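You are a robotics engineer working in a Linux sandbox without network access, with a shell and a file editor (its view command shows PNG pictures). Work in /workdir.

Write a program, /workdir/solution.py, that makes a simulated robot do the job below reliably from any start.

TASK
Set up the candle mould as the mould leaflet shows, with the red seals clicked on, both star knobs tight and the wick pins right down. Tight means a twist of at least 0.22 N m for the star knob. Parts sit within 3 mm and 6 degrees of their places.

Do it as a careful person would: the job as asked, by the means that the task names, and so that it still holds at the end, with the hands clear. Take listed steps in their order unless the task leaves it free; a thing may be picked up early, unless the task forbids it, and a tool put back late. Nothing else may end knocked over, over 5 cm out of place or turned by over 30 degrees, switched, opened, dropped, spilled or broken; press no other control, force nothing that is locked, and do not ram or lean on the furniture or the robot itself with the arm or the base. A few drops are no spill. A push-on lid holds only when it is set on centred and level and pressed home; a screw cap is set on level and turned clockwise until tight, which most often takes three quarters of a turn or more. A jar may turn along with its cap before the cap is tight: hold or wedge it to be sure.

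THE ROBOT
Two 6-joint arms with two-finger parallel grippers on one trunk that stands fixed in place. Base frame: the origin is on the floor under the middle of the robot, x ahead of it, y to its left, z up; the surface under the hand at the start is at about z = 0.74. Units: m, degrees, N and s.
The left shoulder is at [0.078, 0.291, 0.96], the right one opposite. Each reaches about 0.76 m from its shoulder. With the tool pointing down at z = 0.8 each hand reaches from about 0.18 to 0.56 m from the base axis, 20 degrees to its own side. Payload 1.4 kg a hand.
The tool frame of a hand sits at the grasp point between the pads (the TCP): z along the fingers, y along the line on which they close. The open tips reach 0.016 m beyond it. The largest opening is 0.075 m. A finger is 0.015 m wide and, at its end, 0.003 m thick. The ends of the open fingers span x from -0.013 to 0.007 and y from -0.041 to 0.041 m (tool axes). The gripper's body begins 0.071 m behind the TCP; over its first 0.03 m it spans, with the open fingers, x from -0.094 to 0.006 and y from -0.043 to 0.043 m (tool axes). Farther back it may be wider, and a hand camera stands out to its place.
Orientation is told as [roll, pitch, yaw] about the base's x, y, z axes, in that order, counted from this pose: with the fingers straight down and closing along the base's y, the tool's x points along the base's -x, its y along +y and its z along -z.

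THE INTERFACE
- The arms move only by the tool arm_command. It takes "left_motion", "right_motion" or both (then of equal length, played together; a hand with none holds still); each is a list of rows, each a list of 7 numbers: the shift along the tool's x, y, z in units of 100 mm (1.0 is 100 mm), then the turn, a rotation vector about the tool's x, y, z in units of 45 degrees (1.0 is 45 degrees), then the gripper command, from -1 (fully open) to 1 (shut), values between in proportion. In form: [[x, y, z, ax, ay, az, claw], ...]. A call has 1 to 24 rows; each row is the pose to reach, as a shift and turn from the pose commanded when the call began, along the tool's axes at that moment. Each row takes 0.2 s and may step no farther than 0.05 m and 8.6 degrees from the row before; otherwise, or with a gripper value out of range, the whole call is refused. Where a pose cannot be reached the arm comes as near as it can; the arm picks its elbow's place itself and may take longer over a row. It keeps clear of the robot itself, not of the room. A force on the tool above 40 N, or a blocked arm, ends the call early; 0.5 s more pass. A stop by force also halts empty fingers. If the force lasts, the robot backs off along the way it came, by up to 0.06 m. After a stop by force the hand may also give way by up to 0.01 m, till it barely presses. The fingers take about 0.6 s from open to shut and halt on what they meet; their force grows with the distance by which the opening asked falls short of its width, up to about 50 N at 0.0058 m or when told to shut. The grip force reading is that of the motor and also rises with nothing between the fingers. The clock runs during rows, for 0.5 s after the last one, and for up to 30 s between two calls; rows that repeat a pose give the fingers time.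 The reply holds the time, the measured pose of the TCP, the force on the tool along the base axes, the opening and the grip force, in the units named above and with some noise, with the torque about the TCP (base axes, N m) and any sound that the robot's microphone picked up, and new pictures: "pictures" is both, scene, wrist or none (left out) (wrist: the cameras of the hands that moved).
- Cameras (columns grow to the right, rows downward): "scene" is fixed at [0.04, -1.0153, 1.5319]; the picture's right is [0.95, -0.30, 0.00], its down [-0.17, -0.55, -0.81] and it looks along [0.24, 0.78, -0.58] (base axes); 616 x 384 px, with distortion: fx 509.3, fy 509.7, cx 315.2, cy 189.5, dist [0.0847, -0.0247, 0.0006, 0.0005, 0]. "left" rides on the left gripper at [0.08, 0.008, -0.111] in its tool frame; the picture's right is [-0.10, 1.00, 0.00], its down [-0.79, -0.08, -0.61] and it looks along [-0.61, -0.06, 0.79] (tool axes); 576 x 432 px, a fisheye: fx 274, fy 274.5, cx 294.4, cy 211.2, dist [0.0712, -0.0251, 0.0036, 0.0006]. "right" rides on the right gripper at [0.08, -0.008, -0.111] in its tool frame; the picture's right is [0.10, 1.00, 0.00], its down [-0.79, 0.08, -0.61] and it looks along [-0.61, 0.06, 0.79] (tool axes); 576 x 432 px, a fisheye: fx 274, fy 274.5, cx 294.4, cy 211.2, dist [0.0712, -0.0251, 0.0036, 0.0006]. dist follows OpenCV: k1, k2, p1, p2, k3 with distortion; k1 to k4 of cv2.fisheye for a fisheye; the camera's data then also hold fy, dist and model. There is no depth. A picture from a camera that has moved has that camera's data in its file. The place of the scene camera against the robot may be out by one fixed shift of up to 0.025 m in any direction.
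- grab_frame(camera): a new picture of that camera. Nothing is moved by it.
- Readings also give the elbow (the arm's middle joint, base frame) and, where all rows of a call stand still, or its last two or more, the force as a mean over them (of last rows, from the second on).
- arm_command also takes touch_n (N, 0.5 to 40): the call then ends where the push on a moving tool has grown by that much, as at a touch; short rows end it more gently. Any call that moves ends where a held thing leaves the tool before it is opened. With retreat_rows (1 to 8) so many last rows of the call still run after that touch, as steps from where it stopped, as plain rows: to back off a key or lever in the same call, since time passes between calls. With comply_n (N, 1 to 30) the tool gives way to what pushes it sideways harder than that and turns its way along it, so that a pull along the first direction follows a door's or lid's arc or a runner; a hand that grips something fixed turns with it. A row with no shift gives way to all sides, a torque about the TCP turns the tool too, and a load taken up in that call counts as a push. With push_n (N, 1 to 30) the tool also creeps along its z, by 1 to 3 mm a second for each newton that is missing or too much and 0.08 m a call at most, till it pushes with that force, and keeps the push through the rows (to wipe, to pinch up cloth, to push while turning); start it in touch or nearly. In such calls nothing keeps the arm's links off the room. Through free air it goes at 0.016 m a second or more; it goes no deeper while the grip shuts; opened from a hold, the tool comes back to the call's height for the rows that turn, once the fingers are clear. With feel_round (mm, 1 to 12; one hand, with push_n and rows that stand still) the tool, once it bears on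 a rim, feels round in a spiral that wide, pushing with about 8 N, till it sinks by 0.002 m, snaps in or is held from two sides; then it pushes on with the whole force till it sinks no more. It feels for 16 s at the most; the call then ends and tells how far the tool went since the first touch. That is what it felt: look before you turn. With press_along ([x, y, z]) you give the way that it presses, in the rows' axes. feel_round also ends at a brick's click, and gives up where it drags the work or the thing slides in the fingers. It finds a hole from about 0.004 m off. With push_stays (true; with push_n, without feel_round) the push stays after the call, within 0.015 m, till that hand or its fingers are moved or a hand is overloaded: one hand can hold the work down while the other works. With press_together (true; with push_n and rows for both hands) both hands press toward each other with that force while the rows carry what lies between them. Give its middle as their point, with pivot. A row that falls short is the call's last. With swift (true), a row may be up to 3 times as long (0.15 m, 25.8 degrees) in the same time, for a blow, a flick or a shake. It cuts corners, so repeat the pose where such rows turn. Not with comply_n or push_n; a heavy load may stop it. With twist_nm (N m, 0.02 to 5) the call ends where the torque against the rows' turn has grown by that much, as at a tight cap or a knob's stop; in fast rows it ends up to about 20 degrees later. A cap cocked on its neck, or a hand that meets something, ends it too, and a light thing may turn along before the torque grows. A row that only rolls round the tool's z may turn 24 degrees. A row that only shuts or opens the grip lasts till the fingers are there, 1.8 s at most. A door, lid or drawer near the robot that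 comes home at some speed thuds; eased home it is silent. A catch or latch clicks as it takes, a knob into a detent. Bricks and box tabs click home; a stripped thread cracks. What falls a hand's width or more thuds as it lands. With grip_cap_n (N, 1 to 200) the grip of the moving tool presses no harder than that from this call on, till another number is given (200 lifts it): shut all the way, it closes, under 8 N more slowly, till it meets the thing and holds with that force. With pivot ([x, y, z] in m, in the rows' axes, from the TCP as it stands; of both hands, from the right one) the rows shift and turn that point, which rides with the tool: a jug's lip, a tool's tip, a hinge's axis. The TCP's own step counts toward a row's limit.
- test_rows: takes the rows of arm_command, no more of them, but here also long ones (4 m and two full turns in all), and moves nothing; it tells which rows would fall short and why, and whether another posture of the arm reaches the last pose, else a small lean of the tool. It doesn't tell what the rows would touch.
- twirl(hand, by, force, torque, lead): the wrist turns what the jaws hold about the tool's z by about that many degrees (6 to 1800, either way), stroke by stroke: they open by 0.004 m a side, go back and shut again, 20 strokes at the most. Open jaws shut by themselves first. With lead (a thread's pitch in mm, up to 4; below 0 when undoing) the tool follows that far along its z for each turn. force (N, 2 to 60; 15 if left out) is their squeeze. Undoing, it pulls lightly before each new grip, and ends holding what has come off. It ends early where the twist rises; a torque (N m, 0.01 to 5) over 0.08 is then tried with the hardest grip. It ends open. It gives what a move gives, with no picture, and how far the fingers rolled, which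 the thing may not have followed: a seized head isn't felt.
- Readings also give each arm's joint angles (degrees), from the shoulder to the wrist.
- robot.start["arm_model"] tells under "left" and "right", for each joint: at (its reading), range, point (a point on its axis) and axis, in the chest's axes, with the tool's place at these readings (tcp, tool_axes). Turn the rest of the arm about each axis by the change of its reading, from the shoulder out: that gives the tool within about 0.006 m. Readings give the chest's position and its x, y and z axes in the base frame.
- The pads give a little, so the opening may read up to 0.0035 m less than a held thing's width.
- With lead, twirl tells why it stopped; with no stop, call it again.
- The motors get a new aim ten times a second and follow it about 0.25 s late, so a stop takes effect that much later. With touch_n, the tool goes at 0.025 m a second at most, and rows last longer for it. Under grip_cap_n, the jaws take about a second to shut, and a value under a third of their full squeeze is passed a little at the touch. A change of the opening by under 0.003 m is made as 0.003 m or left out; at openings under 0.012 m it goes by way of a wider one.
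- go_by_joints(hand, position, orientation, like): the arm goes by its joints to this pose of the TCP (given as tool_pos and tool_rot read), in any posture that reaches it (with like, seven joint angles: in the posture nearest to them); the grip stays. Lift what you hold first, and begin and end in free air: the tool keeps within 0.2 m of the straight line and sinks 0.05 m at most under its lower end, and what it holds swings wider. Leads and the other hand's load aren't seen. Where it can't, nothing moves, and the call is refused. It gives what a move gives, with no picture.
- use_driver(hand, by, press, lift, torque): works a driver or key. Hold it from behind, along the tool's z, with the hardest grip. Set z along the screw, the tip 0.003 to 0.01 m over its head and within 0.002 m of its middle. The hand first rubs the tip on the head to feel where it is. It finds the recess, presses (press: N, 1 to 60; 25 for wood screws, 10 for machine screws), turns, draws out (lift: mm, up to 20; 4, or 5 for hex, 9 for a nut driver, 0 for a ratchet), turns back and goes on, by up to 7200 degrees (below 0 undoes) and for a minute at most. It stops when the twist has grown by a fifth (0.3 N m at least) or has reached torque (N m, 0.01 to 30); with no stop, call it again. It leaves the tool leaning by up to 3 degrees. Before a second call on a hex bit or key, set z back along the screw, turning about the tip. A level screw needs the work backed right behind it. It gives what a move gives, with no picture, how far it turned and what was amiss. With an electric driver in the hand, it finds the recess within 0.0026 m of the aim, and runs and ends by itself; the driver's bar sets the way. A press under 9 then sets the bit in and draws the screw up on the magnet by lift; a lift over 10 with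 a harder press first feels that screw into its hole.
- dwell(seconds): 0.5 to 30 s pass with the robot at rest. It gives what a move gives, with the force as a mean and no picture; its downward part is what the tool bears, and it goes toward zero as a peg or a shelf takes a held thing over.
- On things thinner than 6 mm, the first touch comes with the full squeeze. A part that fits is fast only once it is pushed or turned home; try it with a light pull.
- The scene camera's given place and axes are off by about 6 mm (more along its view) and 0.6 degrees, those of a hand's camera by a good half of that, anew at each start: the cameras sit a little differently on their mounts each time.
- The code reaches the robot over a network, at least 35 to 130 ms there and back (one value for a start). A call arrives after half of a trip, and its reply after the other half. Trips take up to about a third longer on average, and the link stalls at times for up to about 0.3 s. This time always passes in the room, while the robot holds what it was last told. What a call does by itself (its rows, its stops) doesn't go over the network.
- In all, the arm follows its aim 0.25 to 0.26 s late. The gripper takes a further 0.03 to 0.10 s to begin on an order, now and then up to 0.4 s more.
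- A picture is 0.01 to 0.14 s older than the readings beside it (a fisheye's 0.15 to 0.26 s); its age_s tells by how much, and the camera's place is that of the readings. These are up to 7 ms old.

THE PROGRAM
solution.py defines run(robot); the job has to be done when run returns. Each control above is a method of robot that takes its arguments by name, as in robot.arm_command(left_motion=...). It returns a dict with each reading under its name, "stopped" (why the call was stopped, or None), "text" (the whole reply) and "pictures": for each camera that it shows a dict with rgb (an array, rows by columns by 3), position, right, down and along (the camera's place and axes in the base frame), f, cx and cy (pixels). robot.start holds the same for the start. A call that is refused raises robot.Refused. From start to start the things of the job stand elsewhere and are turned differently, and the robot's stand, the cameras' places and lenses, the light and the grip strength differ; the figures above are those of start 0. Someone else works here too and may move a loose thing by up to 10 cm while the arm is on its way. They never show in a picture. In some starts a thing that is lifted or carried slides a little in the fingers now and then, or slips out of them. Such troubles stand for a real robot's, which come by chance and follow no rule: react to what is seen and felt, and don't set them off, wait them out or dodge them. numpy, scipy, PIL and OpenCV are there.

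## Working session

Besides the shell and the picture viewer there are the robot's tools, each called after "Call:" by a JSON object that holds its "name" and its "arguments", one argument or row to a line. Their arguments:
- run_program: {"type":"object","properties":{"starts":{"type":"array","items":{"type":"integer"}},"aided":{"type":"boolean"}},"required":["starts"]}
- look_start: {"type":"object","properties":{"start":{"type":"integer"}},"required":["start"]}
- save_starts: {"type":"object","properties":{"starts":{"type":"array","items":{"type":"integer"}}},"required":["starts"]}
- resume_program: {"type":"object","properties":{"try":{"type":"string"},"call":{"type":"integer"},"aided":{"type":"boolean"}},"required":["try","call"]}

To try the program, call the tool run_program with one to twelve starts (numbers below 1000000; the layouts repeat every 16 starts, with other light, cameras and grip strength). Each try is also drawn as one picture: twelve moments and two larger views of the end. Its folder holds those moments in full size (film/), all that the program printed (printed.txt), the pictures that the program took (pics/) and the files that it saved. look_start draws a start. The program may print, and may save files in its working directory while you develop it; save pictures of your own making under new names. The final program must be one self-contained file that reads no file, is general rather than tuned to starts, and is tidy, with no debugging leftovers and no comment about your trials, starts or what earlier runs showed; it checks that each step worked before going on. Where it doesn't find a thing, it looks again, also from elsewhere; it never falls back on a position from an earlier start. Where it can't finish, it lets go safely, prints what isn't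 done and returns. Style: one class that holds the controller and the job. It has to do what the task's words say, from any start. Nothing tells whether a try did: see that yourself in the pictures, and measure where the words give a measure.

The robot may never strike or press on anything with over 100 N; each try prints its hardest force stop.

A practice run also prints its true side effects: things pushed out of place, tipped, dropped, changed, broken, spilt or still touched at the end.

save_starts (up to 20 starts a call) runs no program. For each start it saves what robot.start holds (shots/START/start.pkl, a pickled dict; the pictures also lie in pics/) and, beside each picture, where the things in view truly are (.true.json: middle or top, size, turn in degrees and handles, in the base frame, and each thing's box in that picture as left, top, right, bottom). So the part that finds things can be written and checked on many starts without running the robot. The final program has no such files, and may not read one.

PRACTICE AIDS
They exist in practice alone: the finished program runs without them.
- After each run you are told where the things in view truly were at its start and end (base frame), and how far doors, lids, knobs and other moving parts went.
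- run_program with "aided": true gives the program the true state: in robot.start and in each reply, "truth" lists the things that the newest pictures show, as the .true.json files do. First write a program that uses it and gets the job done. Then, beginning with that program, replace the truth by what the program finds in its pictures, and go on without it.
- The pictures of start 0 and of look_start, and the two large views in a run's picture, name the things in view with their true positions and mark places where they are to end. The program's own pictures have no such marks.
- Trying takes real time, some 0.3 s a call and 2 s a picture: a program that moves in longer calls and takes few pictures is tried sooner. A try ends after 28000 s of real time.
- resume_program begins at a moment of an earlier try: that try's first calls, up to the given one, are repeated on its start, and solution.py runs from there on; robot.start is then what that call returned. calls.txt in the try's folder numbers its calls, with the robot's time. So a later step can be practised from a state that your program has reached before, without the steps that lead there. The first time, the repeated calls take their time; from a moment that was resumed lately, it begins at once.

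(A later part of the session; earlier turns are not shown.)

```bash
cd /workdir && ls && wc -l src/*.py && cat build.sh && ls dev runs
```

```text
build.sh
dev
mont.py
pics
runs
shots
solution.py
src
start0
tl.sh
up.py
v
  408 src/a_geo.py
  354 src/b_shapes.py
  920 src/c_job.py
 1682 total
#!/bin/bash
# build.sh            -> solution.py with harness;  build.sh RUN CALL -> with replay;  build.sh final -> clean
cd /workdir
cat src/a_geo.py src/b_shapes.py src/c_job.py > solution.py
[ "$1" = final ] && exit 0
cat dev/harness.py >> solution.py
[ -n "$1" ] && echo "REPLAY = ('$1', $2)" >> solution.py
[ -f dev/extra.py ] && cat dev/extra.py >> solution.py
python3 -c "import ast;ast.parse(open('solution.py').read())"
dev:
a_geo_v4.py
a_geo_v5.py
a_geo_v6.py
at.py
b1.py
b2.py
b_shapes_v4.py
b_shapes_v5.py
b_shapes_v6.py
c1.pkl
c1.py
c2.py
c3.pkl
c3.py
c4.py
c_job_v1.py
c_job_v2.py
c_job_v3.py
c_job_v4.py
c_job_v5.py
c_job_v6.py
chk.py
clut.py
cmd.py
col.py
crop.py
dims.py
drop.py
e1.py
e2.py
e3.py
ed.py
err.py
f2.py
f3.py
feas.py
feas2.py
fits_015_start5.pkl
fs.py
g0.py
g1.py
harness.py
kin0.py
lag.py
lag2.py
lay.py
m1.pkl
m1.py
m2.py
m3.py
old.py
p1.py
p2.py
pics.py
pinset.pkl
pinset.py
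pl.sh
rp.py
s1.py
sh.sh
slides.py
sum.sh
t1.pkl
t1.py
t2.py
t3.py
t4.py
t5.py
t6.pkl
t6.py
t7.py
tip2.py
topple.py
tr.py
xlib.py

runs:
002_start4
003_start0
004_start0
004_start4
004_start7
004_start9
005_start0
006_start0
007_start0
008_start0
009_start0
010_start0
011_start0
012_start0
013_start0
014_start0
015_start0
015_start5
016_start3
017_start3
018_start5
019_start5
020_start5
021_start5
022_start16
022_start18
022_start31
023_start17
023_start18
023_start19
023_start20
023_start22
023_start31
024_start21
024_start23
024_start24
024_start25
024_start26
024_start27
024_start28
024_start29
024_start30
024_start33
024_start34
024_start36
025_start23
025_start25
025_start34
026_start37
026_start40
026_start42
026_start44
027_start45
027_start46
027_start47
027_start48
028_start49
028_start50
028_start51
028_start52
028_start53
028_start54
028_start55
028_start56
028_start57
028_start58
028_start59
028_start60
029_start52
030_start52
```

```bash
cd /workdir && cat src/a_geo.py src/b_shapes.py
```

```text
"""Set up the candle mould: seals, tubes, pouring plate, star knobs, wick bar, wick pins.

The arms' readings are some degrees out, so each arm is first calibrated against the mould base
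as its hand camera sees it. From then on all poses are in the mould's frame: the origin is on the
table under the middle of the base, x points away from the robot, y along the base, z up.
Parts are measured by fitting their edges to the hand pictures, on the table and in the fingers.
"""
from functools import lru_cache
from itertools import groupby, permutations, product
from types import SimpleNamespace as Record

import cv2
import numpy as np
from scipy.optimize import least_squares
from scipy.spatial import ConvexHull
from scipy.spatial.transform import Rotation

MM = 0.001
DEG = np.pi / 180
X, Y, Z = np.eye(3)
DOWN = np.diag([-1.0, 1.0, -1.0])
SIDE = {"left": 1, "right": -1}
TABLE_Z = 0.74
OPEN = 0.075
TIP = 0.0155


# ---------------------------------------------------------------- poses and arm kinematics

def pose(position=(0, 0, 0), axes=np.eye(3)):
    T = np.eye(4)
    T[:3, :3], T[:3, 3] = axes, position
    return T


def inverse(T):
    return pose(-T[:3, :3].T @ T[:3, 3], T[:3, :3].T)


def apply(T, points):
    return np.asarray(points) @ T[:3, :3].T + T[:3, 3]


def turn(vector):
    return cv2.Rodrigues(np.array(vector, float))[0]


def twist(six):
    return pose(six[:3], turn(six[3:6]))


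def untwist(T):
    return np.r_[T[:3, 3], Rotation.from_matrix(T[:3, :3]).as_rotvec()]


def blend(A, B, share):
    return A @ twist(share * untwist(inverse(A) @ B))


def shifted(T, shift):
    return pose(T[:3, 3] + shift, T[:3, :3])


def turned(T, vector, about):
    """T turned about an axis through the point `about`."""
    return pose(about, turn(vector)) @ pose(-np.asarray(about)) @ T


def flat(x, y, z=0.0, yaw=0.0):
    return pose((x, y, z), turn(yaw * Z))


def heading(T):
    return np.arctan2(T[1, 0], T[0, 0])


def slant(T):
    return np.arccos(np.clip(T[2, 2], -1, 1))


def pointing(yaw, tilt=0.0, roll=0.0):
    """Tool axes: the fingers point down, tilted away from the camera, which looks toward yaw."""
    return turn(yaw * Z) @ turn(-tilt * Y) @ turn(roll * X) @ DOWN


def spread(xy, z, tilt, yaw):
    """Standard deviations of a pose, from millimetres and degrees."""
    return np.array([xy * MM, xy * MM, z * MM, tilt * DEG, tilt * DEG, yaw * DEG])


UPPER_ARM = 0.264
FOREARM = np.array([0.245, 0.0, 0.06])
WRIST_DROP = 0.074
WRIST_TO_TCP = np.array([-0.044, 0.0, -0.1663])
JOINT_LOW = np.array([-140, -80, 0, -84, 8, -114]) * DEG
JOINT_HIGH = np.array([165, 112, 158, 84, 172, 114]) * DEG
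# With a straighter elbow the forces that are read mean nothing.
FULL_STRETCH = 0.511


def arm_root(hand):
    return np.array([0.06, 0.3 * SIDE[hand], 0.96])


def forward(hand, q):
    """The tool pose at the joint angles q, in the robot's frame."""
    side = SIDE[hand]
    swing, pitch = turn(-side * q[0] * Z), turn((q[1] + q[2] + q[3] - np.pi) * Y)
    wrist = (0.02 * X + turn(q[1] * Y) @ (UPPER_ARM * Z) + turn((q[1] + q[2] - np.pi / 2) * Y) @ FOREARM
             - pitch @ (WRIST_DROP * Z))
    axes = swing @ pitch @ turn(side * (q[4] - np.pi / 2) * X) @ turn(side * q[5] * Z)
    return pose(arm_root(hand) + swing @ wrist + axes @ WRIST_TO_TCP, axes @ DOWN)


def joints(hand, T):
    """The joint angles for a tool pose; the elbow comes out straight if it is too far."""
    side, axes = SIDE[hand], T[:3, :3] @ DOWN
    wrist = T[:3, 3] - axes @ WRIST_TO_TCP - arm_root(hand)
    swing = np.arctan2(wrist[1], wrist[0])
    M = turn(-swing * Z) @ axes
    pitch, lean, roll = np.arctan2(M[0, 2], M[2, 2]), np.arcsin(-M[1, 2]), np.arctan2(M[1, 0], M[1, 1])
    out = np.hypot(wrist[0], wrist[1]) + WRIST_DROP * np.sin(pitch) - 0.02
    up = wrist[2] + WRIST_DROP * np.cos(pitch)
    a, b = UPPER_ARM, np.linalg.norm(FOREARM)
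    bend = np.arccos(np.clip((out ** 2 + up ** 2 - a * a - b * b) / (2 * a * b), -1, 1))
    shoulder = np.arctan2(out, up) - np.arctan2(b * np.sin(bend), a + b * np.cos(bend))
    elbow = bend + np.arctan2(FOREARM[2], FOREARM[0])
    return np.array([-side * swing, shoulder, elbow, pitch + np.pi - shoulder - elbow,
                     np.pi / 2 + side * lean, side * roll])


# ---------------------------------------------------------------- convex solids

def solid(corners):
    corners = np.array(corners, float)
    planes = np.unique(ConvexHull(corners).equations.round(6), axis=0)
    return Record(corners=corners, planes=planes)


def block(x0, x1, y0, y1, z0, z1):
    return solid([(x, y, z) for x in (x0, x1) for y in (y0, y1) for z in (z0, z1)])


def column(y, z0, z1, r0, r1=None):
    angles = np.arange(16) * np.pi / 8
    return solid([(r * np.cos(a), y + r * np.sin(a), z) for a in angles for r, z in ((r0, z0), (r1 or r0, z1))])


def surface(solids, step=5 * MM):
    """Points all over the faces of the solids."""
    points = []
    for body in solids:
        for corners in body.corners[ConvexHull(body.corners).simplices]:
            n = int(np.linalg.norm(corners - np.roll(corners, 1, 0), axis=1).max() / step) + 1
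            points.append(np.array([(i, j, n - i - j) for i in range(n + 1) for j in range(n + 1 - i)]) / n @ corners)
    points = np.vstack(points)
    return points[np.unique((points / step).round(), axis=0, return_index=True)[1]]


def hidden(points, eye, solids, margin):
    """Which points the solids, grown by margin, hide from the eye."""
    out = np.zeros(len(points), bool)
    for body in solids:
        normals, offsets = body.planes[:, :3], body.planes[:, 3] - margin
        start, end = points @ normals.T + offsets, normals @ eye + offsets
        crossing = start / np.where(np.abs(start - end) < 1e-9, 1e-9, start - end)
        enter = np.where(start > 0, crossing, 0).max(1)
        leave = np.where(end > 0, crossing, 1).min(1)
        out |= (enter < leave) & ~((start > 0) & (end > 0)).any(1)
    return out


def clearance(points, solids):
    """A lower bound of the distance between the points and the solids."""
    return min((points @ b.planes[:, :3].T + b.planes[:, 3]).max(1).min(initial=1.0) for b in solids)


FINGER_SECTIONS = ((-0.011, 0.0055, 0.003, TIP), (-0.034, 0.0055, 0.009, -0.009),
                   (-0.060, 0.0055, 0.020, -0.034), (-0.094, 0.0055, 0.027, -0.050),
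                   (-0.094, 0.0055, 0.027, -0.075))
HAND_BODY = [block(-0.094, 0.006, -0.046, 0.046, -0.101, -0.061), block(-0.080, -0.010, -0.036, 0.036, -0.25, -0.10)]
CAMERA_BODY = [block(0.0, 0.080, -0.018, 0.018, -0.135, -0.115), block(0.062, 0.108, -0.026, 0.026, -0.145, -0.100)]
LINE_OF_SIGHT = [solid([(0.08, side * 0.012, -0.111) for side in (-1, 1)]
                       + [(x, side * 0.018, z) for x, z in ((0.012, -0.04), (0.04, -0.015)) for side in (-1, 1)])]


@lru_cache(maxsize=None)
def finger_solids(width_mm):
    half = width_mm * MM / 2
    return [solid([(x, side * (half + y), z) for x0, x1, thick, z in pair for x in (x0, x1) for y in (0, thick)])
            for side in (-1, 1) for pair in zip(FINGER_SECTIONS, FINGER_SECTIONS[1:])]


def hand_solids(width):
    return finger_solids(round(width / MM)) + HAND_BODY


@lru_cache(maxsize=None)
def hand_corners(width):
    return np.vstack([body.corners for body in hand_solids(width) + CAMERA_BODY])


@lru_cache(maxsize=None)
def hand_points(width):
    return surface(hand_solids(width) + CAMERA_BODY, 25 * MM)


ROBOT_BODY = [block(-0.2, 0.162, -0.5, 0.5, 0.6, 0.85)] + [
    solid(column(0, -0.16, 0.12, 0.075).corners + arm_root(hand)) for hand in SIDE]


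def slack(hand, q, width=0.0):
    """How far the arm is from a joint's end, from its full stretch, or from the robot's body (2 mm a degree)."""
    stretch = np.linalg.norm(UPPER_ARM * Z + turn((q[2] - np.pi / 2) * Y) @ FOREARM)
    angle = min((q - JOINT_LOW).min(), (JOINT_HIGH - q).min(), (FULL_STRETCH - stretch) * DEG / (2 * MM))
    if angle <= 0:
        return angle
    return min(angle, clearance(apply(forward(hand, q), hand_points(width)), ROBOT_BODY) * DEG / (2 * MM))


# ---------------------------------------------------------------- pictures and edge fitting

# A cue is the direction in which the colour inside an edge differs from the colour outside it.
ANY = np.zeros(3)
LIGHT = np.array([0.3, 0.59, 0.11])
DARK = -LIGHT
RED = np.array([1.0, -1.0, 0.0])
BLUE = np.array([0.0, -1.0, 1.0])
GREY = np.array([0.7, -1.4, 0.7])
YELLOW = np.array([0.5, 0.5, -1.0])
BLUR = 0.5
# How many pixels away edges are sought, round by round.
NEAR, WIDE, FAR = (5, 3, 2, 1.5), (10, 7, 5, 3, 2, 1.5), (14, 10, 7, 5, 3, 2, 1.5)


def make_view(picture, hand, width):
    """A hand picture with its lens and its read pose; colours are relative to the table's mat."""
    rgb = cv2.GaussianBlur(picture["rgb"].astype(np.float32), (0, 0), 0.6)
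    green = (rgb[..., 1] > 1.08 * np.maximum(rgb[..., 0], rgb[..., 2])) & (rgb[..., 1] > 60)
    mat = np.median(rgb[green], axis=0) if green.sum() > 500 else np.array([105, 135, 100], np.float32)
    u, _, vt = np.linalg.svd(np.array([picture["right"], picture["down"], picture["along"]]).T)
    return Record(hand=hand, width=width, colour=rgb / mat, mat=mat, read=pose(picture["position"], u @ vt),
                  focus=np.array([picture["f"], picture["fy"]]), centre=np.array([picture["cx"], picture["cy"]]),
                  warp=np.r_[np.asarray(picture["dist"])[3::-1], 1.0], camera=None, tool=None, held=[])


def project(view, points):
    """Pixels of points that are given in the camera's frame."""
    radius = np.hypot(points[..., 0], points[..., 1]) + 1e-12
    angle = np.arctan2(radius, points[..., 2])
    bent = angle * np.polyval(view.warp, np.minimum(angle, 1.6) ** 2)
    return points[..., :2] * (bent / radius)[..., None] * view.focus + view.centre


def rays(view, pixels):
    offset = (np.asarray(pixels, float) - view.centre) / view.focus
    bent = np.linalg.norm(offset, axis=-1) + 1e-12
    angle = bent
    for _ in range(8):
        angle = bent / np.polyval(view.warp, angle ** 2)
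    return np.concatenate([offset * (np.sin(angle) / bent)[..., None], np.cos(angle)[..., None]], -1)


def sample(image, pixels):
    pixels = pixels.astype(np.float32)
    return cv2.remap(image, pixels[..., 0], pixels[..., 1], cv2.INTER_CUBIC, borderMode=cv2.BORDER_REPLICATE)


def in_picture(view, pixels):
    size = np.array(view.colour.shape[1::-1])
    return ((pixels > 3) & (pixels < size - 4)).all(-1) & (np.linalg.norm(pixels - view.centre, axis=-1) < 296)


def segment(a, b, cue, step=3 * MM):
    """Edge points as rows of position, tangent and cue; the inside is to the left of the tangent."""
    a, b = np.array(a, float), np.array(b, float)
    length = np.linalg.norm(b - a)
    count = max(2, round(length / step))
    points = a + (np.arange(count)[:, None] + 0.5) / count * (b - a)
    return np.hstack([points, np.tile(np.r_[(b - a) / length, cue], (count, 1))])


def ring(y, z, radius, cue, step=2 * MM, lobes=0, depth=0.0):
    angles = np.linspace(0, 2 * np.pi, max(14, round(2 * np.pi * radius / step)), endpoint=False)
    r, slope = radius - depth * (np.cos(lobes * angles) + 1), depth * lobes * np.sin(lobes * angles)
    out, along = (np.c_[np.cos(a), np.sin(a), 0 * a] for a in (angles, angles + np.pi / 2))
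    tangents = along + out * (slope / r)[:, None]
    tangents /= np.linalg.norm(tangents, axis=1)[:, None]
    return np.hstack([out * r[:, None] + (0, y, z), tangents, np.tile(cue, (len(angles), 1))])


def flanks(eye, y, z0, z1, r0, r1, cue, step=3 * MM):
    """The two outline edges of an upright cylinder or cone."""
    toward = eye[:2] - (0, y)
    at_eye = r0 + (r1 - r0) * (eye[2] - z0) / (z1 - z0)
    opening = np.arccos(np.clip(at_eye / (np.linalg.norm(toward) + 1e-9), -1, 1))
    edges = []
    for side in (1, -1):
        angle = np.arctan2(toward[1], toward[0]) + side * opening
        ends = [(r * np.cos(angle), y + r * np.sin(angle), z) for r, z in ((r0, z0), (r1, z1))]
        edges.append(segment(*ends[::side], cue, step))
    return np.vstack(edges)


def rectangle(half_x, half_y, z, cue):
    corners = [(half_x, -half_y, z), (half_x, half_y, z), (-half_x, half_y, z), (-half_x, -half_y, z)]
    return np.vstack([segment(corners[i - 1], corners[i], cue) for i in range(4)])


def facing(edges, eye):
    """For the level edges of an upright wall: how squarely the wall's outside faces the eye."""
    toward = eye - edges[:, :3]
    return np.cross(edges[:, 3:6], toward)[:, 2] / -np.linalg.norm(toward, axis=1)


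def reverse(edges):
    return edges * (1, 1, 1, -1, -1, -1, 1, 1, 1)


def outline(eye, top, foot, crease=None):
    """The parts of a body's top and foot edges that bound it as seen from the eye, and its crease from above."""
    above, below = eye[2] > top[0, 2], eye[2] < foot[0, 2]
    near_top, near_foot = facing(top, eye) > 0.03, facing(foot, eye) > 0.03
    edges = [top[~near_top] if above else reverse(top[near_top]), reverse(foot[~near_foot]) if below else foot[near_foot]]
    if crease is not None and eye[2] - top[0, 2] > 0.1 * np.linalg.norm(eye):
        edges.append(crease[facing(crease, eye) > 0.2])
    return np.vstack(edges)


def drum(eye, z0, z1, r0, r1, cue, step=2 * MM):
    """The whole outline of a cylinder or cone."""
    ends = outline(eye, ring(0, z1, r1, cue, step), ring(0, z0, r0, cue, step))
    return np.vstack([ends, flanks(eye, 0, z0, z1, r0, r1, cue, 1.3 * step)])


def visible_edges(view, shape, T, others):
    """The edges of a shape at pose T that nothing hides; others are (solids, pose) pairs."""
    eye = apply(inverse(T), view.camera[:3, 3])
    edges = (shape.fallen.edges if shape.fallen and T[2, 2] < 0.9 else shape.edges)(eye)
    edges = edges[in_picture(view, project(view, apply(inverse(view.camera) @ T, edges[:, :3])))]
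    edges = edges[~hidden(edges[:, :3], eye, shape.solids if len(shape.solids) > 1 else [], -0.4 * MM)]
    for solids, place, margin in [(hand_solids(view.width), view.tool, 1.0 * MM), *view.held, *others]:
        to_other = inverse(place) @ T
        edges = edges[~hidden(apply(to_other, edges[:, :3]), apply(to_other, eye), solids, margin)]
    return edges


def edge_profiles(view, M, edges, reach):
    """Pixels, inward normals, and the edge strength at each offset along the normals."""
    pixels = project(view, apply(M, edges[:, :3]))
    tangents = project(view, apply(M, edges[:, :3] + 1e-4 * edges[:, 3:6])) - pixels
    tangents /= np.linalg.norm(tangents, axis=1)[:, None] + 1e-12
    normals = np.c_[tangents[:, 1], -tangents[:, 0]]
    offsets = np.arange(-reach - 1, reach + 1.01, 0.25)
    lines = pixels[:, None] + offsets[:, None] * normals[:, None]
    colours = sum(sample(view.colour, lines + along * tangents[:, None]) for along in (-0.8, 0, 0.8)) / 3
    change = colours[:, 4:] - colours[:, :-4]
    cues = edges[:, 6:9]
    strength = np.where(cues.any(1)[:, None], np.einsum("nsc,nc->ns", change, cues),
                        np.linalg.norm(change, axis=2) / np.sqrt(3))
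< truncated lines 361-498 >
...rn np.vstack([drum(eye, 112 * MM, 128.3 * MM, 6.8 * MM, 6.8 * MM, YELLOW, 1.2 * MM),
                      flanks(eye, 0, 2 * MM, 112 * MM, 1.45 * MM, 1.45 * MM, ANY)])


def stand_edges(eye):
    top, foot = (rectangle(22.5 * MM, 45 * MM, z, RED) for z in (45 * MM, 0))
    return outline(eye, top, foot, rectangle(22.5 * MM, 45 * MM, 45 * MM, LIGHT))


def face(size, colour, tolerance):
    """What a thing is searched for by: its top face's half width, half length (0 if round) and height.

    Its colour there is the brightness and the ratios of red and of blue to green, against the mat's.
    """
    return Record(size=np.array(size) * MM, colour=np.log(colour), tolerance=np.array(tolerance))


def kind(name, edges, solids, top_face, long=False, rest=0.0):
    return Record(name=name, edges=edges, solids=solids, points=surface(solids), face=top_face, long=long, rest=rest,
                  corners=np.vstack([body.corners for body in solids]), core=np.zeros(3), pitches=np.zeros(1), fallen=None)


def handling(shape, width, low, rise, ys, z, gap, proud, push):
    """How a part is gripped (its width, the height of the fingertips on it), how far it is lifted straight,
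    where it belongs on the mould, how far above that it is lined up, how far above that it may come
    to rest before it is pressed home, and with what force that is done."""
    vars(shape).update(width=width * MM, low=low * MM, rise=rise * MM, gap=gap * MM, proud=proud * MM, push=push,
                       places=[flat(0, y, z * MM) for y in ys])


def toppling(shape, core, pitches, leeway, headings, edges=None, top_face=None):
    """Where on its axis a round part is gripped when it has fallen, the pitches at which it may lie, how far
    off one of them it may be set down, from how many headings it is fitted, and how it looks."""
    shape.core, shape.pitches = core * MM * Z, np.array((0, *pitches)) * DEG
    shape.fallen = Record(leeway=leeway * DEG, headings=headings, edges=edges or shape.edges, face=top_face or shape.face)


def squashed(shape, width):
    """A soft shape as it looks between fingers that are this far apart."""
    scale = np.array([1, np.clip((width + MM) / shape.width, 0.7, 1), 1])
    return kind(shape.name, lambda eye: shape.edges(eye / scale) * np.r_[scale, scale, 1, 1, 1], shape.solids, shape.face)


def assembly(parts):
    """The parts together as one shape."""
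    def edges(eye):
        own = [(part.pose, part.shape.edges(apply(inverse(part.pose), eye))) for part in parts]
        return np.vstack([np.c_[apply(T, rows[:, :3]), rows[:, 3:6] @ T[:3, :3].T, rows[:, 6:]] for T, rows in own])
    return kind("mould", edges, [solid(apply(part.pose, body.corners)) for part in parts for body in part.shape.solids], None)


def lying(shape, pitch):
    """The pose of a part that touches the table at this pitch, with its core over the origin."""
    axes = turn(pitch * Y)
    return pose((-axes[0] @ shape.core, 0, -(shape.corners @ axes[2]).min()), axes)


def fallen_poses(shape, spot):
    return [spot @ flat(0, 0, 0, yaw) @ lying(shape, pitch) for pitch in shape.pitches[1:]
            for yaw in np.linspace(0, 2 * np.pi, shape.fallen.headings if pitch < 3 else 1, endpoint=False)]


BASE = kind("mould base", base_edges,
            [block(-39.5 * MM, 39.5 * MM, -109.5 * MM, 109.5 * MM, 3 * MM, 12.5 * MM)]
            + [column(y, 0, STUD_TOP, 5.7 * MM) for y in STUDS]
            + [column(y, 0, z, r * MM) for y in POSTS for z, r in ((SHOULDER, 6.3), (THREAD_TOP, 2.9), (PILOT_TOP, 2.2))],
            face((40, 110, 12), (0.8, 1.06, 1.43), (0.5, 0.08, 0.1)), long=True)
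SEAL = kind("seal", seal_edges, [column(0, 0, 19.7 * MM, 21 * MM, 19.85 * MM)],
            face((20, 0, 19), (0.44, 3.05, 1.03), (0.6, 0.25, 0.15)))
TUBE = kind("tube", tube_edges, [column(0, 0, 80 * MM, 25 * MM)], face((20, 0, 80), (0.28, 1.07, 1.07), (0.35, 0.15, 0.2)))
PLATE = kind("pouring plate", plate_edges,
             [block(-29 * MM, 29 * MM, -106 * MM, 106 * MM, 0, PLATE_FLOOR)]
             + [block(x * MM, (x + 2.6) * MM, -58.5 * MM, 58.4 * MM, 0, 14 * MM) for x in (-29, 26.4)]
             + [block(-29 * MM, 29 * MM, y * MM, (y + 2.6) * MM, 0, 14 * MM) for y in (-58.4, 55.8)],
             face((29, 106, 6), (0.8, 1.85, 0.76), (0.8, 0.2, 0.14)), long=True)
KNOB = kind("star knob", knob_edges, [column(0, 8 * MM, 20 * MM, 15.5 * MM), column(0, 0, 8 * MM, 7.8 * MM)],
            face((15, 0, 18), (0.45, 1.19, 1.24), (0.55, 0.1, 0.12)))
BAR = kind("wick bar", bar_edges, [block(-9 * MM, 9 * MM, -106 * MM, 106 * MM, 0, 12 * MM)],
           face((9, 106, 12), (1.25, 1.39, 0.92), (0.35, 0.1, 0.1)), long=True)
PIN = kind("wick pin", pin_edges, [column(0, 0, 112 * MM, 1.45 * MM), column(0, 112 * MM, 129 * MM, 6.8 * MM)],
           face((7, 0, 10), (0.95, 1.5, 0.47), (0.6, 0.16, 0.3)), rest=6 * MM)
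STAND = kind("pin block", stand_edges, [block(-22.5 * MM, 22.5 * MM, -45 * MM, 45 * MM, 0, 45 * MM)],
             face((22.5, 45, 45), (0.75, 1.72, 0.86), (0.6, 0.12, 0.12)), long=True)

handling(SEAL, width=42, low=5, rise=20, ys=STUDS, z=13.2, gap=9.5, proud=7, push=28)
handling(TUBE, width=50, low=60, rise=20, ys=STUDS, z=13.6, gap=23.5, proud=7.5, push=9)
handling(PLATE, width=58, low=3, rise=30, ys=[0], z=94.5, gap=43, proud=4, push=7)
handling(KNOB, width=34, low=6, rise=20, ys=POSTS, z=106, gap=31, proud=4, push=3)
handling(BAR, width=18, low=2.5, rise=25, ys=[0], z=119.7, gap=17, proud=5, push=7)
handling(PIN, width=14, low=115, rise=54, ys=STUDS, z=20.3, gap=115.5, proud=1.6, push=12)

toppling(SEAL, core=10, pitches=(93, 180), leeway=18, headings=12)
toppling(TUBE, core=40, pitches=(90,), leeway=18, headings=1, edges=lying_tube_edges,
         top_face=face((40, 13, 47), (1.55, 1.13, 1.26), (0.35, 0.12, 0.12)))
toppling(KNOB, core=14, pitches=(40, 90, 180), leeway=16, headings=12, edges=fallen_knob_edges)
toppling(PIN, core=120, pitches=(87,), leeway=40, headings=36)


# ---------------------------------------------------------------- searching the table

CELL = 2 * MM
WORK_AREA = np.array([-0.30, 0.26, -0.46, 0.46])
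MATS = (((1, 1, 1), (0.9, 0.09, 0.12)), ((0.75, 0.98, 1.47), (0.9, 0.08, 0.11)))


def open_sight(view):
    """A mask of the pixels that the hand and the lens's rim leave free."""
    pixels = np.stack(np.meshgrid(np.arange(1.5, view.colour.shape[1], 4), np.arange(1.5, view.colour.shape[0], 4)), -1)
    to_tool = inverse(view.tool) @ view.camera
    far = apply(to_tool, rays(view, pixels).reshape(-1, 3))
    covered = hidden(far, to_tool[:3, 3], hand_solids(view.width), 3 * MM).reshape(pixels.shape[:2])
    free = (in_picture(view, pixels) & ~covered).astype(np.float32)
    return cv2.resize(free, view.colour.shape[1::-1], interpolation=cv2.INTER_NEAREST)


def likeness(view, colour, tolerance):
    logs = np.log(np.maximum(view.colour, 0.02))
    features = logs[..., [1, 0, 2]] - logs[..., 1:2] * np.float32((0, 1, 1))
    return np.exp(-0.5 * (((features - colour) / tolerance) ** 2).sum(-1) ** 2 / 3).astype(np.float32)


def table_grid(area, z):
    x, y = np.meshgrid(np.arange(area[0], area[1], CELL), np.arange(area[2], area[3], CELL), indexing="ij")
    return np.stack([x, y, np.full_like(x, z)], -1)


def chart(views, grid, colour, tolerance):
    """How like the colour the grid's points look, as a mean over the views that see them from above."""
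    total, weights = 0.0, 0.005
    for view in views:
        pixels = project(view, apply(inverse(view.camera), grid)).astype(np.float32)
        offset = view.camera[:3, 3] - grid
        steep = np.clip(offset[..., 2] / np.linalg.norm(offset, axis=-1) - 0.4, 0, 1)
        weight = cv2.remap(open_sight(view), pixels, None, cv2.INTER_NEAREST) * steep ** 2
        total = total + weight * cv2.remap(likeness(view, colour, tolerance), pixels, None, cv2.INTER_LINEAR)
        weights = weights + weight
    return np.float32(total / weights)


def find_clutter(views, parts):
    """Points on all that is neither a mat nor a part.

    Toward the robot that is the floor; anything else is taken to rise as steeply as the leaflet.
    """
    grid = table_grid(WORK_AREA + (-0.1, 0.15, -0.2, 0.2), 0)
    taken = np.uint8(sum(chart(views, grid, np.log(colour), tolerance) for colour, tolerance in MATS) < 0.2)
    for part in parts:
        corners = (apply(part.pose, part.shape.points)[:, 1::-1] - grid[0, 0, 1::-1]) / CELL
        hull = cv2.convexHull(np.int32(corners))
        cv2.polylines(cv2.fillConvexPoly(taken, hull, 0), [hull], True, 0, 10)
    taken = cv2.morphologyEx(taken, cv2.MORPH_OPEN, cv2.getStructuringElement(cv2.MORPH_ELLIPSE, (25, 25)))
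    taken = cv2.morphologyEx(taken, cv2.MORPH_CLOSE, np.ones((1, 47), np.uint8))
    grid[..., 2] = np.minimum(22 * MM + 1.4 * CELL * cv2.distanceTransform(taken, cv2.DIST_L2, 3), 0.28)
    grid[grid[..., 0] < -0.18, 2] = -0.1
    return grid[::4, ::4][taken[::4, ::4] > 0]


def search(views, top_face, area, count):
    """Places in the area (x from, x to, y from, y to) that look like the face, the best first."""
    half_x, half_y, z = top_face.size
    grid = table_grid(area, z)
    like = chart(views, grid, top_face.colour, top_face.tolerance)
    size = int((np.hypot(half_x, half_y) + 10 * MM) / CELL)
    x, y = np.mgrid[-size:size + 1, -size:size + 1] * CELL
    yaws, scores = np.arange(-90, 90, 3 if half_y else 180) * DEG, []
    for yaw in yaws:
        across, along = np.abs(x * np.cos(yaw) + y * np.sin(yaw)), np.abs(y * np.cos(yaw) - x * np.sin(yaw))
        outside = np.maximum(across - half_x, along - half_y) if half_y else np.hypot(x, y) - half_x
        inner, band = outside < 0, (outside > 3 * MM) & (outside < 9 * MM)
        scores.append(cv2.filter2D(like, -1, inner / inner.sum() - band / band.sum(), borderType=cv2.BORDER_CONSTANT))
    best, places = np.max(scores, 0), []
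    while len(places) < count and best.max() > 0.15:
        i, j = np.unravel_index(best.argmax(), best.shape)
        places.append(flat(*grid[i, j, :2], 0, yaws[np.argmax([s[i, j] for s in scores])]))
        best[np.linalg.norm(grid - grid[i, j], axis=-1) < max(1.8 * half_x, 0.4 * half_y, 15 * MM)] = 0
    return places


# ---------------------------------------------------------------- arm calibration

# Unknowns of an arm: the place of the robot against the mould, joint offsets, the place of the hand.
ARM_PRIOR = np.r_[0.1, 0.1, 0.015, 1 * DEG, 1 * DEG, 10 * DEG, np.array([1, 0.5, 0.8, 2.5, 1.5, 2.5]) * DEG,
                  spread(0.8, 1.5, 0.3, 0.3)]
ARM_SCATTER = spread(0.25, 0.3, 0.06, 0.06)
JOINT_PLAY = 0.1 * DEG
JOINT_SOFTNESS = np.array([0, 0.045, 0.03, 0.37, 0.8, 0]) * DEG
ROUGH_MOULD = pose((0.435, -0.15, TABLE_Z))


def sag(hand, q):
    """How far the joints give under the arm's weight; the sums are masses times lever arms."""
    side, pitch = SIDE[hand], turn((q[1] + q[2] + q[3] - np.pi) * Y)
    gripper = turn(side * (q[4] - np.pi / 2) * X) @ turn(side * q[5] * Z) @ (-0.012, 0, -0.047)
    wrist = pitch[0] @ (gripper + (0.0135, 0, -0.104))
    elbow = wrist + turn((q[1] + q[2] - np.pi / 2) * Y)[0] @ (0.5, 0, 0.143)
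    torque = 9.81 * np.array([0, elbow + 0.855 * np.sin(q[1]), elbow, wrist, -side * gripper[1] * pitch[0, 0], 0])
    return JOINT_SOFTNESS * torque + JOINT_PLAY * np.tanh(torque / 0.08)


def hand_pose(hand, errors, q):
    """Where the fingers are in the mould's frame, if the joints read q."""
    q = q + errors[6:12]
    return twist(errors[:6]) @ inverse(ROUGH_MOULD) @ forward(hand, q + sag(hand, q)) @ twist(errors[12:])


def hand_angles(hand, errors, T):
    q = joints(hand, ROUGH_MOULD @ inverse(twist(errors[:6])) @ T @ inverse(twist(errors[12:])))
    return q - sag(hand, q) - errors[6:12]


def calibrate(hand, errors, eye, sights):
    """The arm's errors that explain best where its camera saw the base: sights of angles, pose and weights."""
    def misfit(values):
        misses = [s.weights @ untwist(s.camera @ inverse(hand_pose(hand, values, s.angles) @ eye)) for s in sights]
        return np.concatenate([miss / (1 + miss @ miss / 20) ** 0.25 for miss in misses] + [values / ARM_PRIOR])
    return least_squares(misfit, errors, x_scale=ARM_PRIOR, max_nfev=8).x


def find_fingertips(views, eye):
    """The camera's true pose on the hand, from where the open fingers' tips show in its pictures."""
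    light = np.percentile([view.colour[..., 1] for view in views], 70, axis=0).astype(np.float32)
    tips, pixels = np.array([(0.006, side * 0.0392, TIP) for side in (-1, 1)]), []
    for expected in project(views[0], apply(inverse(eye), tips)):
        grid = expected + np.stack(np.meshgrid(np.arange(-30, 30, 0.25), np.arange(-22, 30, 0.25)), -1)
        patch = sample(light, grid)
        labels = cv2.connectedComponents(np.uint8(patch < np.percentile(patch, (3, 70)).mean()))[1]
        finger = labels == np.bincount(labels[-1], minlength=2)[1:].argmax() + 1
        top = finger.any(1).argmax()
        pixels.append((grid[top:top + 10][finger[top:top + 10]][:, 0].mean(), grid[top, 0, 1]))

    def misfit(error):
        seen = project(views[0], apply(inverse(eye @ twist(error)), tips))
        return np.r_[(seen - pixels).ravel() / 0.3, error / spread(2.5, 2.5, 0.35, 0.35)]
    return eye @ twist(least_squares(misfit, np.zeros(6), x_scale=MM).x)


# ---------------------------------------------------------------- the tip of a held pin

def pin_line(view, T):
    """The pixel of the tip of a pin at T, and the direction in which its shaft runs there."""
    near, far = project(view, apply(inverse(view.camera) @ T, [(0, 0, 30 * MM), (0, 0, 0)]))
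    return far, (far - near) / np.linalg.norm(far - near)


def find_pin_tip(view, T):
    """The pixel of the tip of the pin at about T, where the thin line of its shaft ends."""
    far, along = pin_line(view, T)
    steps = np.arange(-45, 35, 0.25)
    line = far + steps[:, None] * along + np.array([-3.3, 0, 3.3])[:, None, None] * (-along[1], along[0])
    left, middle, right = np.sqrt(np.maximum(sample(view.colour, line), 0))
    ridge = np.minimum(*(np.linalg.norm(middle - side, axis=1) for side in (left, right)))
    end = 9 + np.cumsum(np.clip(ridge / 0.09 - 1, -1, 0.7))[12:-12].argmax()
    change = np.diff(middle[end - 8:end + 9], axis=0) @ (middle[end + 6] - middle[end - 6])
    weights = np.maximum(change - change.max() / 3, 1e-9)
    return far + (weights @ (steps[end - 8:end + 8] + 0.125) / weights.sum() - 0.6) * along


def pin_toward(view, T, pixel):
    """The pin's pose T, swung about its head, to or from the camera, till its tip shows level with the pixel."""
    length, (far, along) = 120 * MM, pin_line(view, T)
    ray = view.camera[:3, :3] @ rays(view, far + (pixel - far) @ along * along)
    head, eye = apply(T, length * Z), view.camera[:3, 3]
    nearest = eye + ray * (ray @ (head - eye))
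    tip = nearest + ray * np.sqrt(max(0, length ** 2 - (head - nearest) @ (head - nearest)))
    return turned(T, np.cross(T[:3, 2], (head - tip) / length), head)
```

```bash
cd /workdir && sed -n 358,410p src/a_geo.py; sed -n 1,95p src/b_shapes.py
```

```text
    cues = edges[:, 6:9]
    strength = np.where(cues.any(1)[:, None], np.einsum("nsc,nc->ns", change, cues),
                        np.linalg.norm(change, axis=2) / np.sqrt(3))
    return pixels, normals, offsets[2:-2], strength


def match_edges(view, M, edges, reach):
    """For each edge point the best edge in the picture: its pixel, the normal and a weight."""
    pixels, normals, offsets, strength = edge_profiles(view, M, edges, reach)
    peaks = np.zeros_like(strength)
    middle = strength[:, 1:-1]
    peaks[:, 1:-1] = middle * ((middle >= strength[:, 2:]) & (middle > strength[:, :-2]))
    peaks = np.maximum(peaks, 0) * np.exp(-(offsets / reach) ** 2)
    rows, best = np.arange(len(edges)), np.clip(peaks.argmax(1), 1, len(offsets) - 2)
    a, b, c = (strength[rows, best + k] for k in (-1, 0, 1))
    found = offsets[best] + 0.25 * np.clip(0.5 * (a - c) / (a - 2 * b + c - 1e-9), -1, 1)
    return pixels + found[:, None] * normals, normals, np.clip((peaks[rows, best] - 0.01) / 0.03, 0, 1)


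def fit(views, shape, guess, sigma, about=None, reaches=NEAR, others=(), start=None):
    """Fit a shape's pose to the pictures; sigma holds it near the guess, in the frame `about`.

    A seventh unknown takes up the blur, which moves all edges inward or outward alike.
    Gives the pose, its covariance, the share of the visible edge points found, and their number.
    """
    about = guess if about is None else about
    inside = inverse(about) @ guess
    state = np.zeros(7) if start is None else np.r_[untwist(inverse(about) @ start @ inverse(inside)), 0.0]
    prior = np.diag(1 / np.r_[sigma, BLUR] ** 2)
    for reach in reaches:
        T, terms = about @ twist(state) @ inside, []
        for view in views:
            edges = visible_edges(view, shape, T, others)
            edges = edges[edges[:, 6:].any(1) | (reach < 6)]
            if len(edges):
                terms.append((view, edges, *match_edges(view, inverse(view.camera) @ T, edges, reach)))
        for _ in range(3):
            normal, slope, hits, seen = prior.copy(), prior @ state, 0.0, 0
            probes = [about @ twist(state[:6] + step) @ inside for step in np.vstack([np.zeros(6), 1e-6 * np.eye(6)])]
            for view, edges, found, normals, weight in terms:
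                to_camera, signed = inverse(view.camera), edges[:, 6:].any(1)
                miss = [((project(view, apply(to_camera @ P, edges[:, :3])) - found) * normals).sum(1) for P in probes]
                J = np.c_[(np.array(miss[1:]) - miss[0]).T / 1e-6, signed]
                error = miss[0] + state[6] * signed
                trust = weight / (1 + (4 * error / reach) ** 2) / (0.45 * reach) ** 2
                normal += J.T @ (J * trust[:, None])
                slope += J.T @ (trust * error)
                hits, seen = hits + (weight * (np.abs(error) < 0.9)).sum(), seen + len(edges)
            state = state - np.linalg.solve(normal, slope)
    return Record(pose=about @ twist(state) @ inside, covariance=np.linalg.inv(normal)[:6, :6],
                  score=hits / max(seen, 1), seen=seen, blur=state[6])


# ---------------------------------------------------------------- the parts

# Each part's origin is under its middle; z is up and y runs along it.
STUDS = (30 * MM, -30 * MM)
POSTS = (93 * MM, -93 * MM)
BASE_TOP = 13 * MM
STUD_TOP = 18.7 * MM
SHOULDER = 93.6 * MM
THREAD_TOP = 109.5 * MM
PILOT_TOP = 133 * MM
PLATE_FLOOR = 5 * MM
KNOB_DOWN = 100.3 * MM


def base_edges(eye):
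    cue = (BLUE + DARK) / 2
    edges = [outline(eye, rectangle(40.5 * MM, 110.3 * MM, 12.2 * MM, cue), rectangle(39.8 * MM, 109.9 * MM, 3.1 * MM, cue),
                     rectangle(39 * MM, 109.2 * MM, 12.8 * MM, LIGHT))]
    edges += [ring(y, STUD_TOP, 5.8 * MM, LIGHT) for y in STUDS]
    for y in POSTS:
        edges += [flanks(eye, y, BASE_TOP, SHOULDER, 6.3 * MM, 6.3 * MM, ANY), ring(y, SHOULDER, 6.2 * MM, LIGHT),
                  flanks(eye, y, SHOULDER, THREAD_TOP, 2.6 * MM, 2.6 * MM, ANY, 2 * MM),
                  flanks(eye, y, THREAD_TOP, PILOT_TOP - 3 * MM, 2.1 * MM, 2.1 * MM, ANY, 2 * MM)]
    return np.vstack(edges)


def seal_edges(eye):
    edges = [drum(eye, 0, 19.7 * MM, 21 * MM, 19.85 * MM, RED)]
    if eye[2] - 9.3 * MM > 0.6 * np.hypot(*eye[:2]):
        edges.append(ring(0, 9.3 * MM, 1.7 * MM, DARK))
    if eye[2] < 0:
        edges.append(reverse(ring(0, 0, 6.8 * MM, DARK, 1.5 * MM)))
    return np.vstack(edges)


def tube_edges(eye):
    return np.vstack([ring(0, 80 * MM, 25 * MM, LIGHT), ring(0, 80 * MM, 21.8 * MM, DARK),
                      flanks(eye, 0, 10 * MM, 78 * MM, 25 * MM, 25 * MM, ANY)])


def lying_tube_edges(eye):
    top, foot = (ring(0, z, 25 * MM, 2 * RED + LIGHT) for z in (80 * MM, 0))
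    edges = [reverse(top[facing(top, eye) > 0.4]), foot[facing(foot, eye) > 0.4],
             flanks(eye, 0, 0, 80 * MM, 25 * MM, 25 * MM, 2 * RED + 0.3 * LIGHT)]
    if abs(eye[2] - 40 * MM) > 40 * MM + 0.25 * np.hypot(*eye[:2]):
        bore = ring(0, 80 * MM * (eye[2] > 0), 21.8 * MM, DARK, 4 * MM)
        edges.append(bore if eye[2] > 0 else reverse(bore))
    return np.vstack(edges)


def plate_edges(eye):
    cue = (RED + YELLOW) / 2
    floor, foot = (rectangle(29 * MM, 106 * MM, z, cue) for z in (PLATE_FLOOR, 0))
    ends = np.abs(floor[:, 1]) > 59 * MM
    rim = rectangle(29 * MM, 58.4 * MM, 14 * MM, cue)
    edges = [outline(eye, np.vstack([floor[ends], rim[np.abs(rim[:, 4]) > 0.5]]), foot),
             rectangle(29 * MM, 58.4 * MM, 14 * MM, ANY)[np.abs(rim[:, 3]) > 0.5]]
    edges += [ring(y, PLATE_FLOOR, 20 * MM, ANY) for y in STUDS]
    edges += [ring(y, PLATE_FLOOR, 3.5 * MM, ANY, 1 * MM) for y in POSTS]
    return np.vstack(edges)


def knob_edges(eye, body=DARK):
    top, foot, crease = (ring(0, z * MM, 16.75 * MM, cue, 1.5 * MM, 6, 1.28 * MM)
                         for z, cue in ((19.8, body), (7.8, body), (19.8, ANY)))
    edges = [outline(eye, top, foot, crease)]
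    if eye[2] > 20 * MM + 0.2 * np.hypot(*eye[:2]):
        edges.append(ring(0, 19.8 * MM, 3.2 * MM, DARK, 1 * MM))
    return np.vstack(edges)


def fallen_knob_edges(eye):
    edges = [knob_edges(eye, 2 * GREY + 0.6 * DARK), drum(eye, 0, 8 * MM, 8 * MM, 8 * MM, (RED + YELLOW) / 2, 1.5 * MM)]
    if eye[2] < 0:
        edges.append(reverse(ring(0, 0, 3 * MM, DARK, 1 * MM)))
    return np.vstack(edges)


def bar_edges(eye):
    top, foot = rectangle(9 * MM, 106 * MM, 12 * MM, (RED + 3 * LIGHT) / 3), rectangle(9 * MM, 106 * MM, 0, RED)
    edges = [outline(eye, top, foot, rectangle(9 * MM, 106 * MM, 12 * MM, LIGHT))]
    edges += [ring(y, 12 * MM, 1.9 * MM, DARK, 0.8 * MM) for y in STUDS]
    edges += [ring(y, 12 * MM, 2.7 * MM, ANY, 0.8 * MM) for y in POSTS]
    return np.vstack(edges)


def pin_edges(eye):
    return np.vstack([drum(eye, 112 * MM, 128.3 * MM, 6.8 * MM, 6.8 * MM, YELLOW, 1.2 * MM),
                      flanks(eye, 0, 2 * MM, 112 * MM, 1.45 * MM, 1.45 * MM, ANY)])


def stand_edges(eye):
    top, foot = (rectangle(22.5 * MM, 45 * MM, z, RED) for z in (45 * MM, 0))
```

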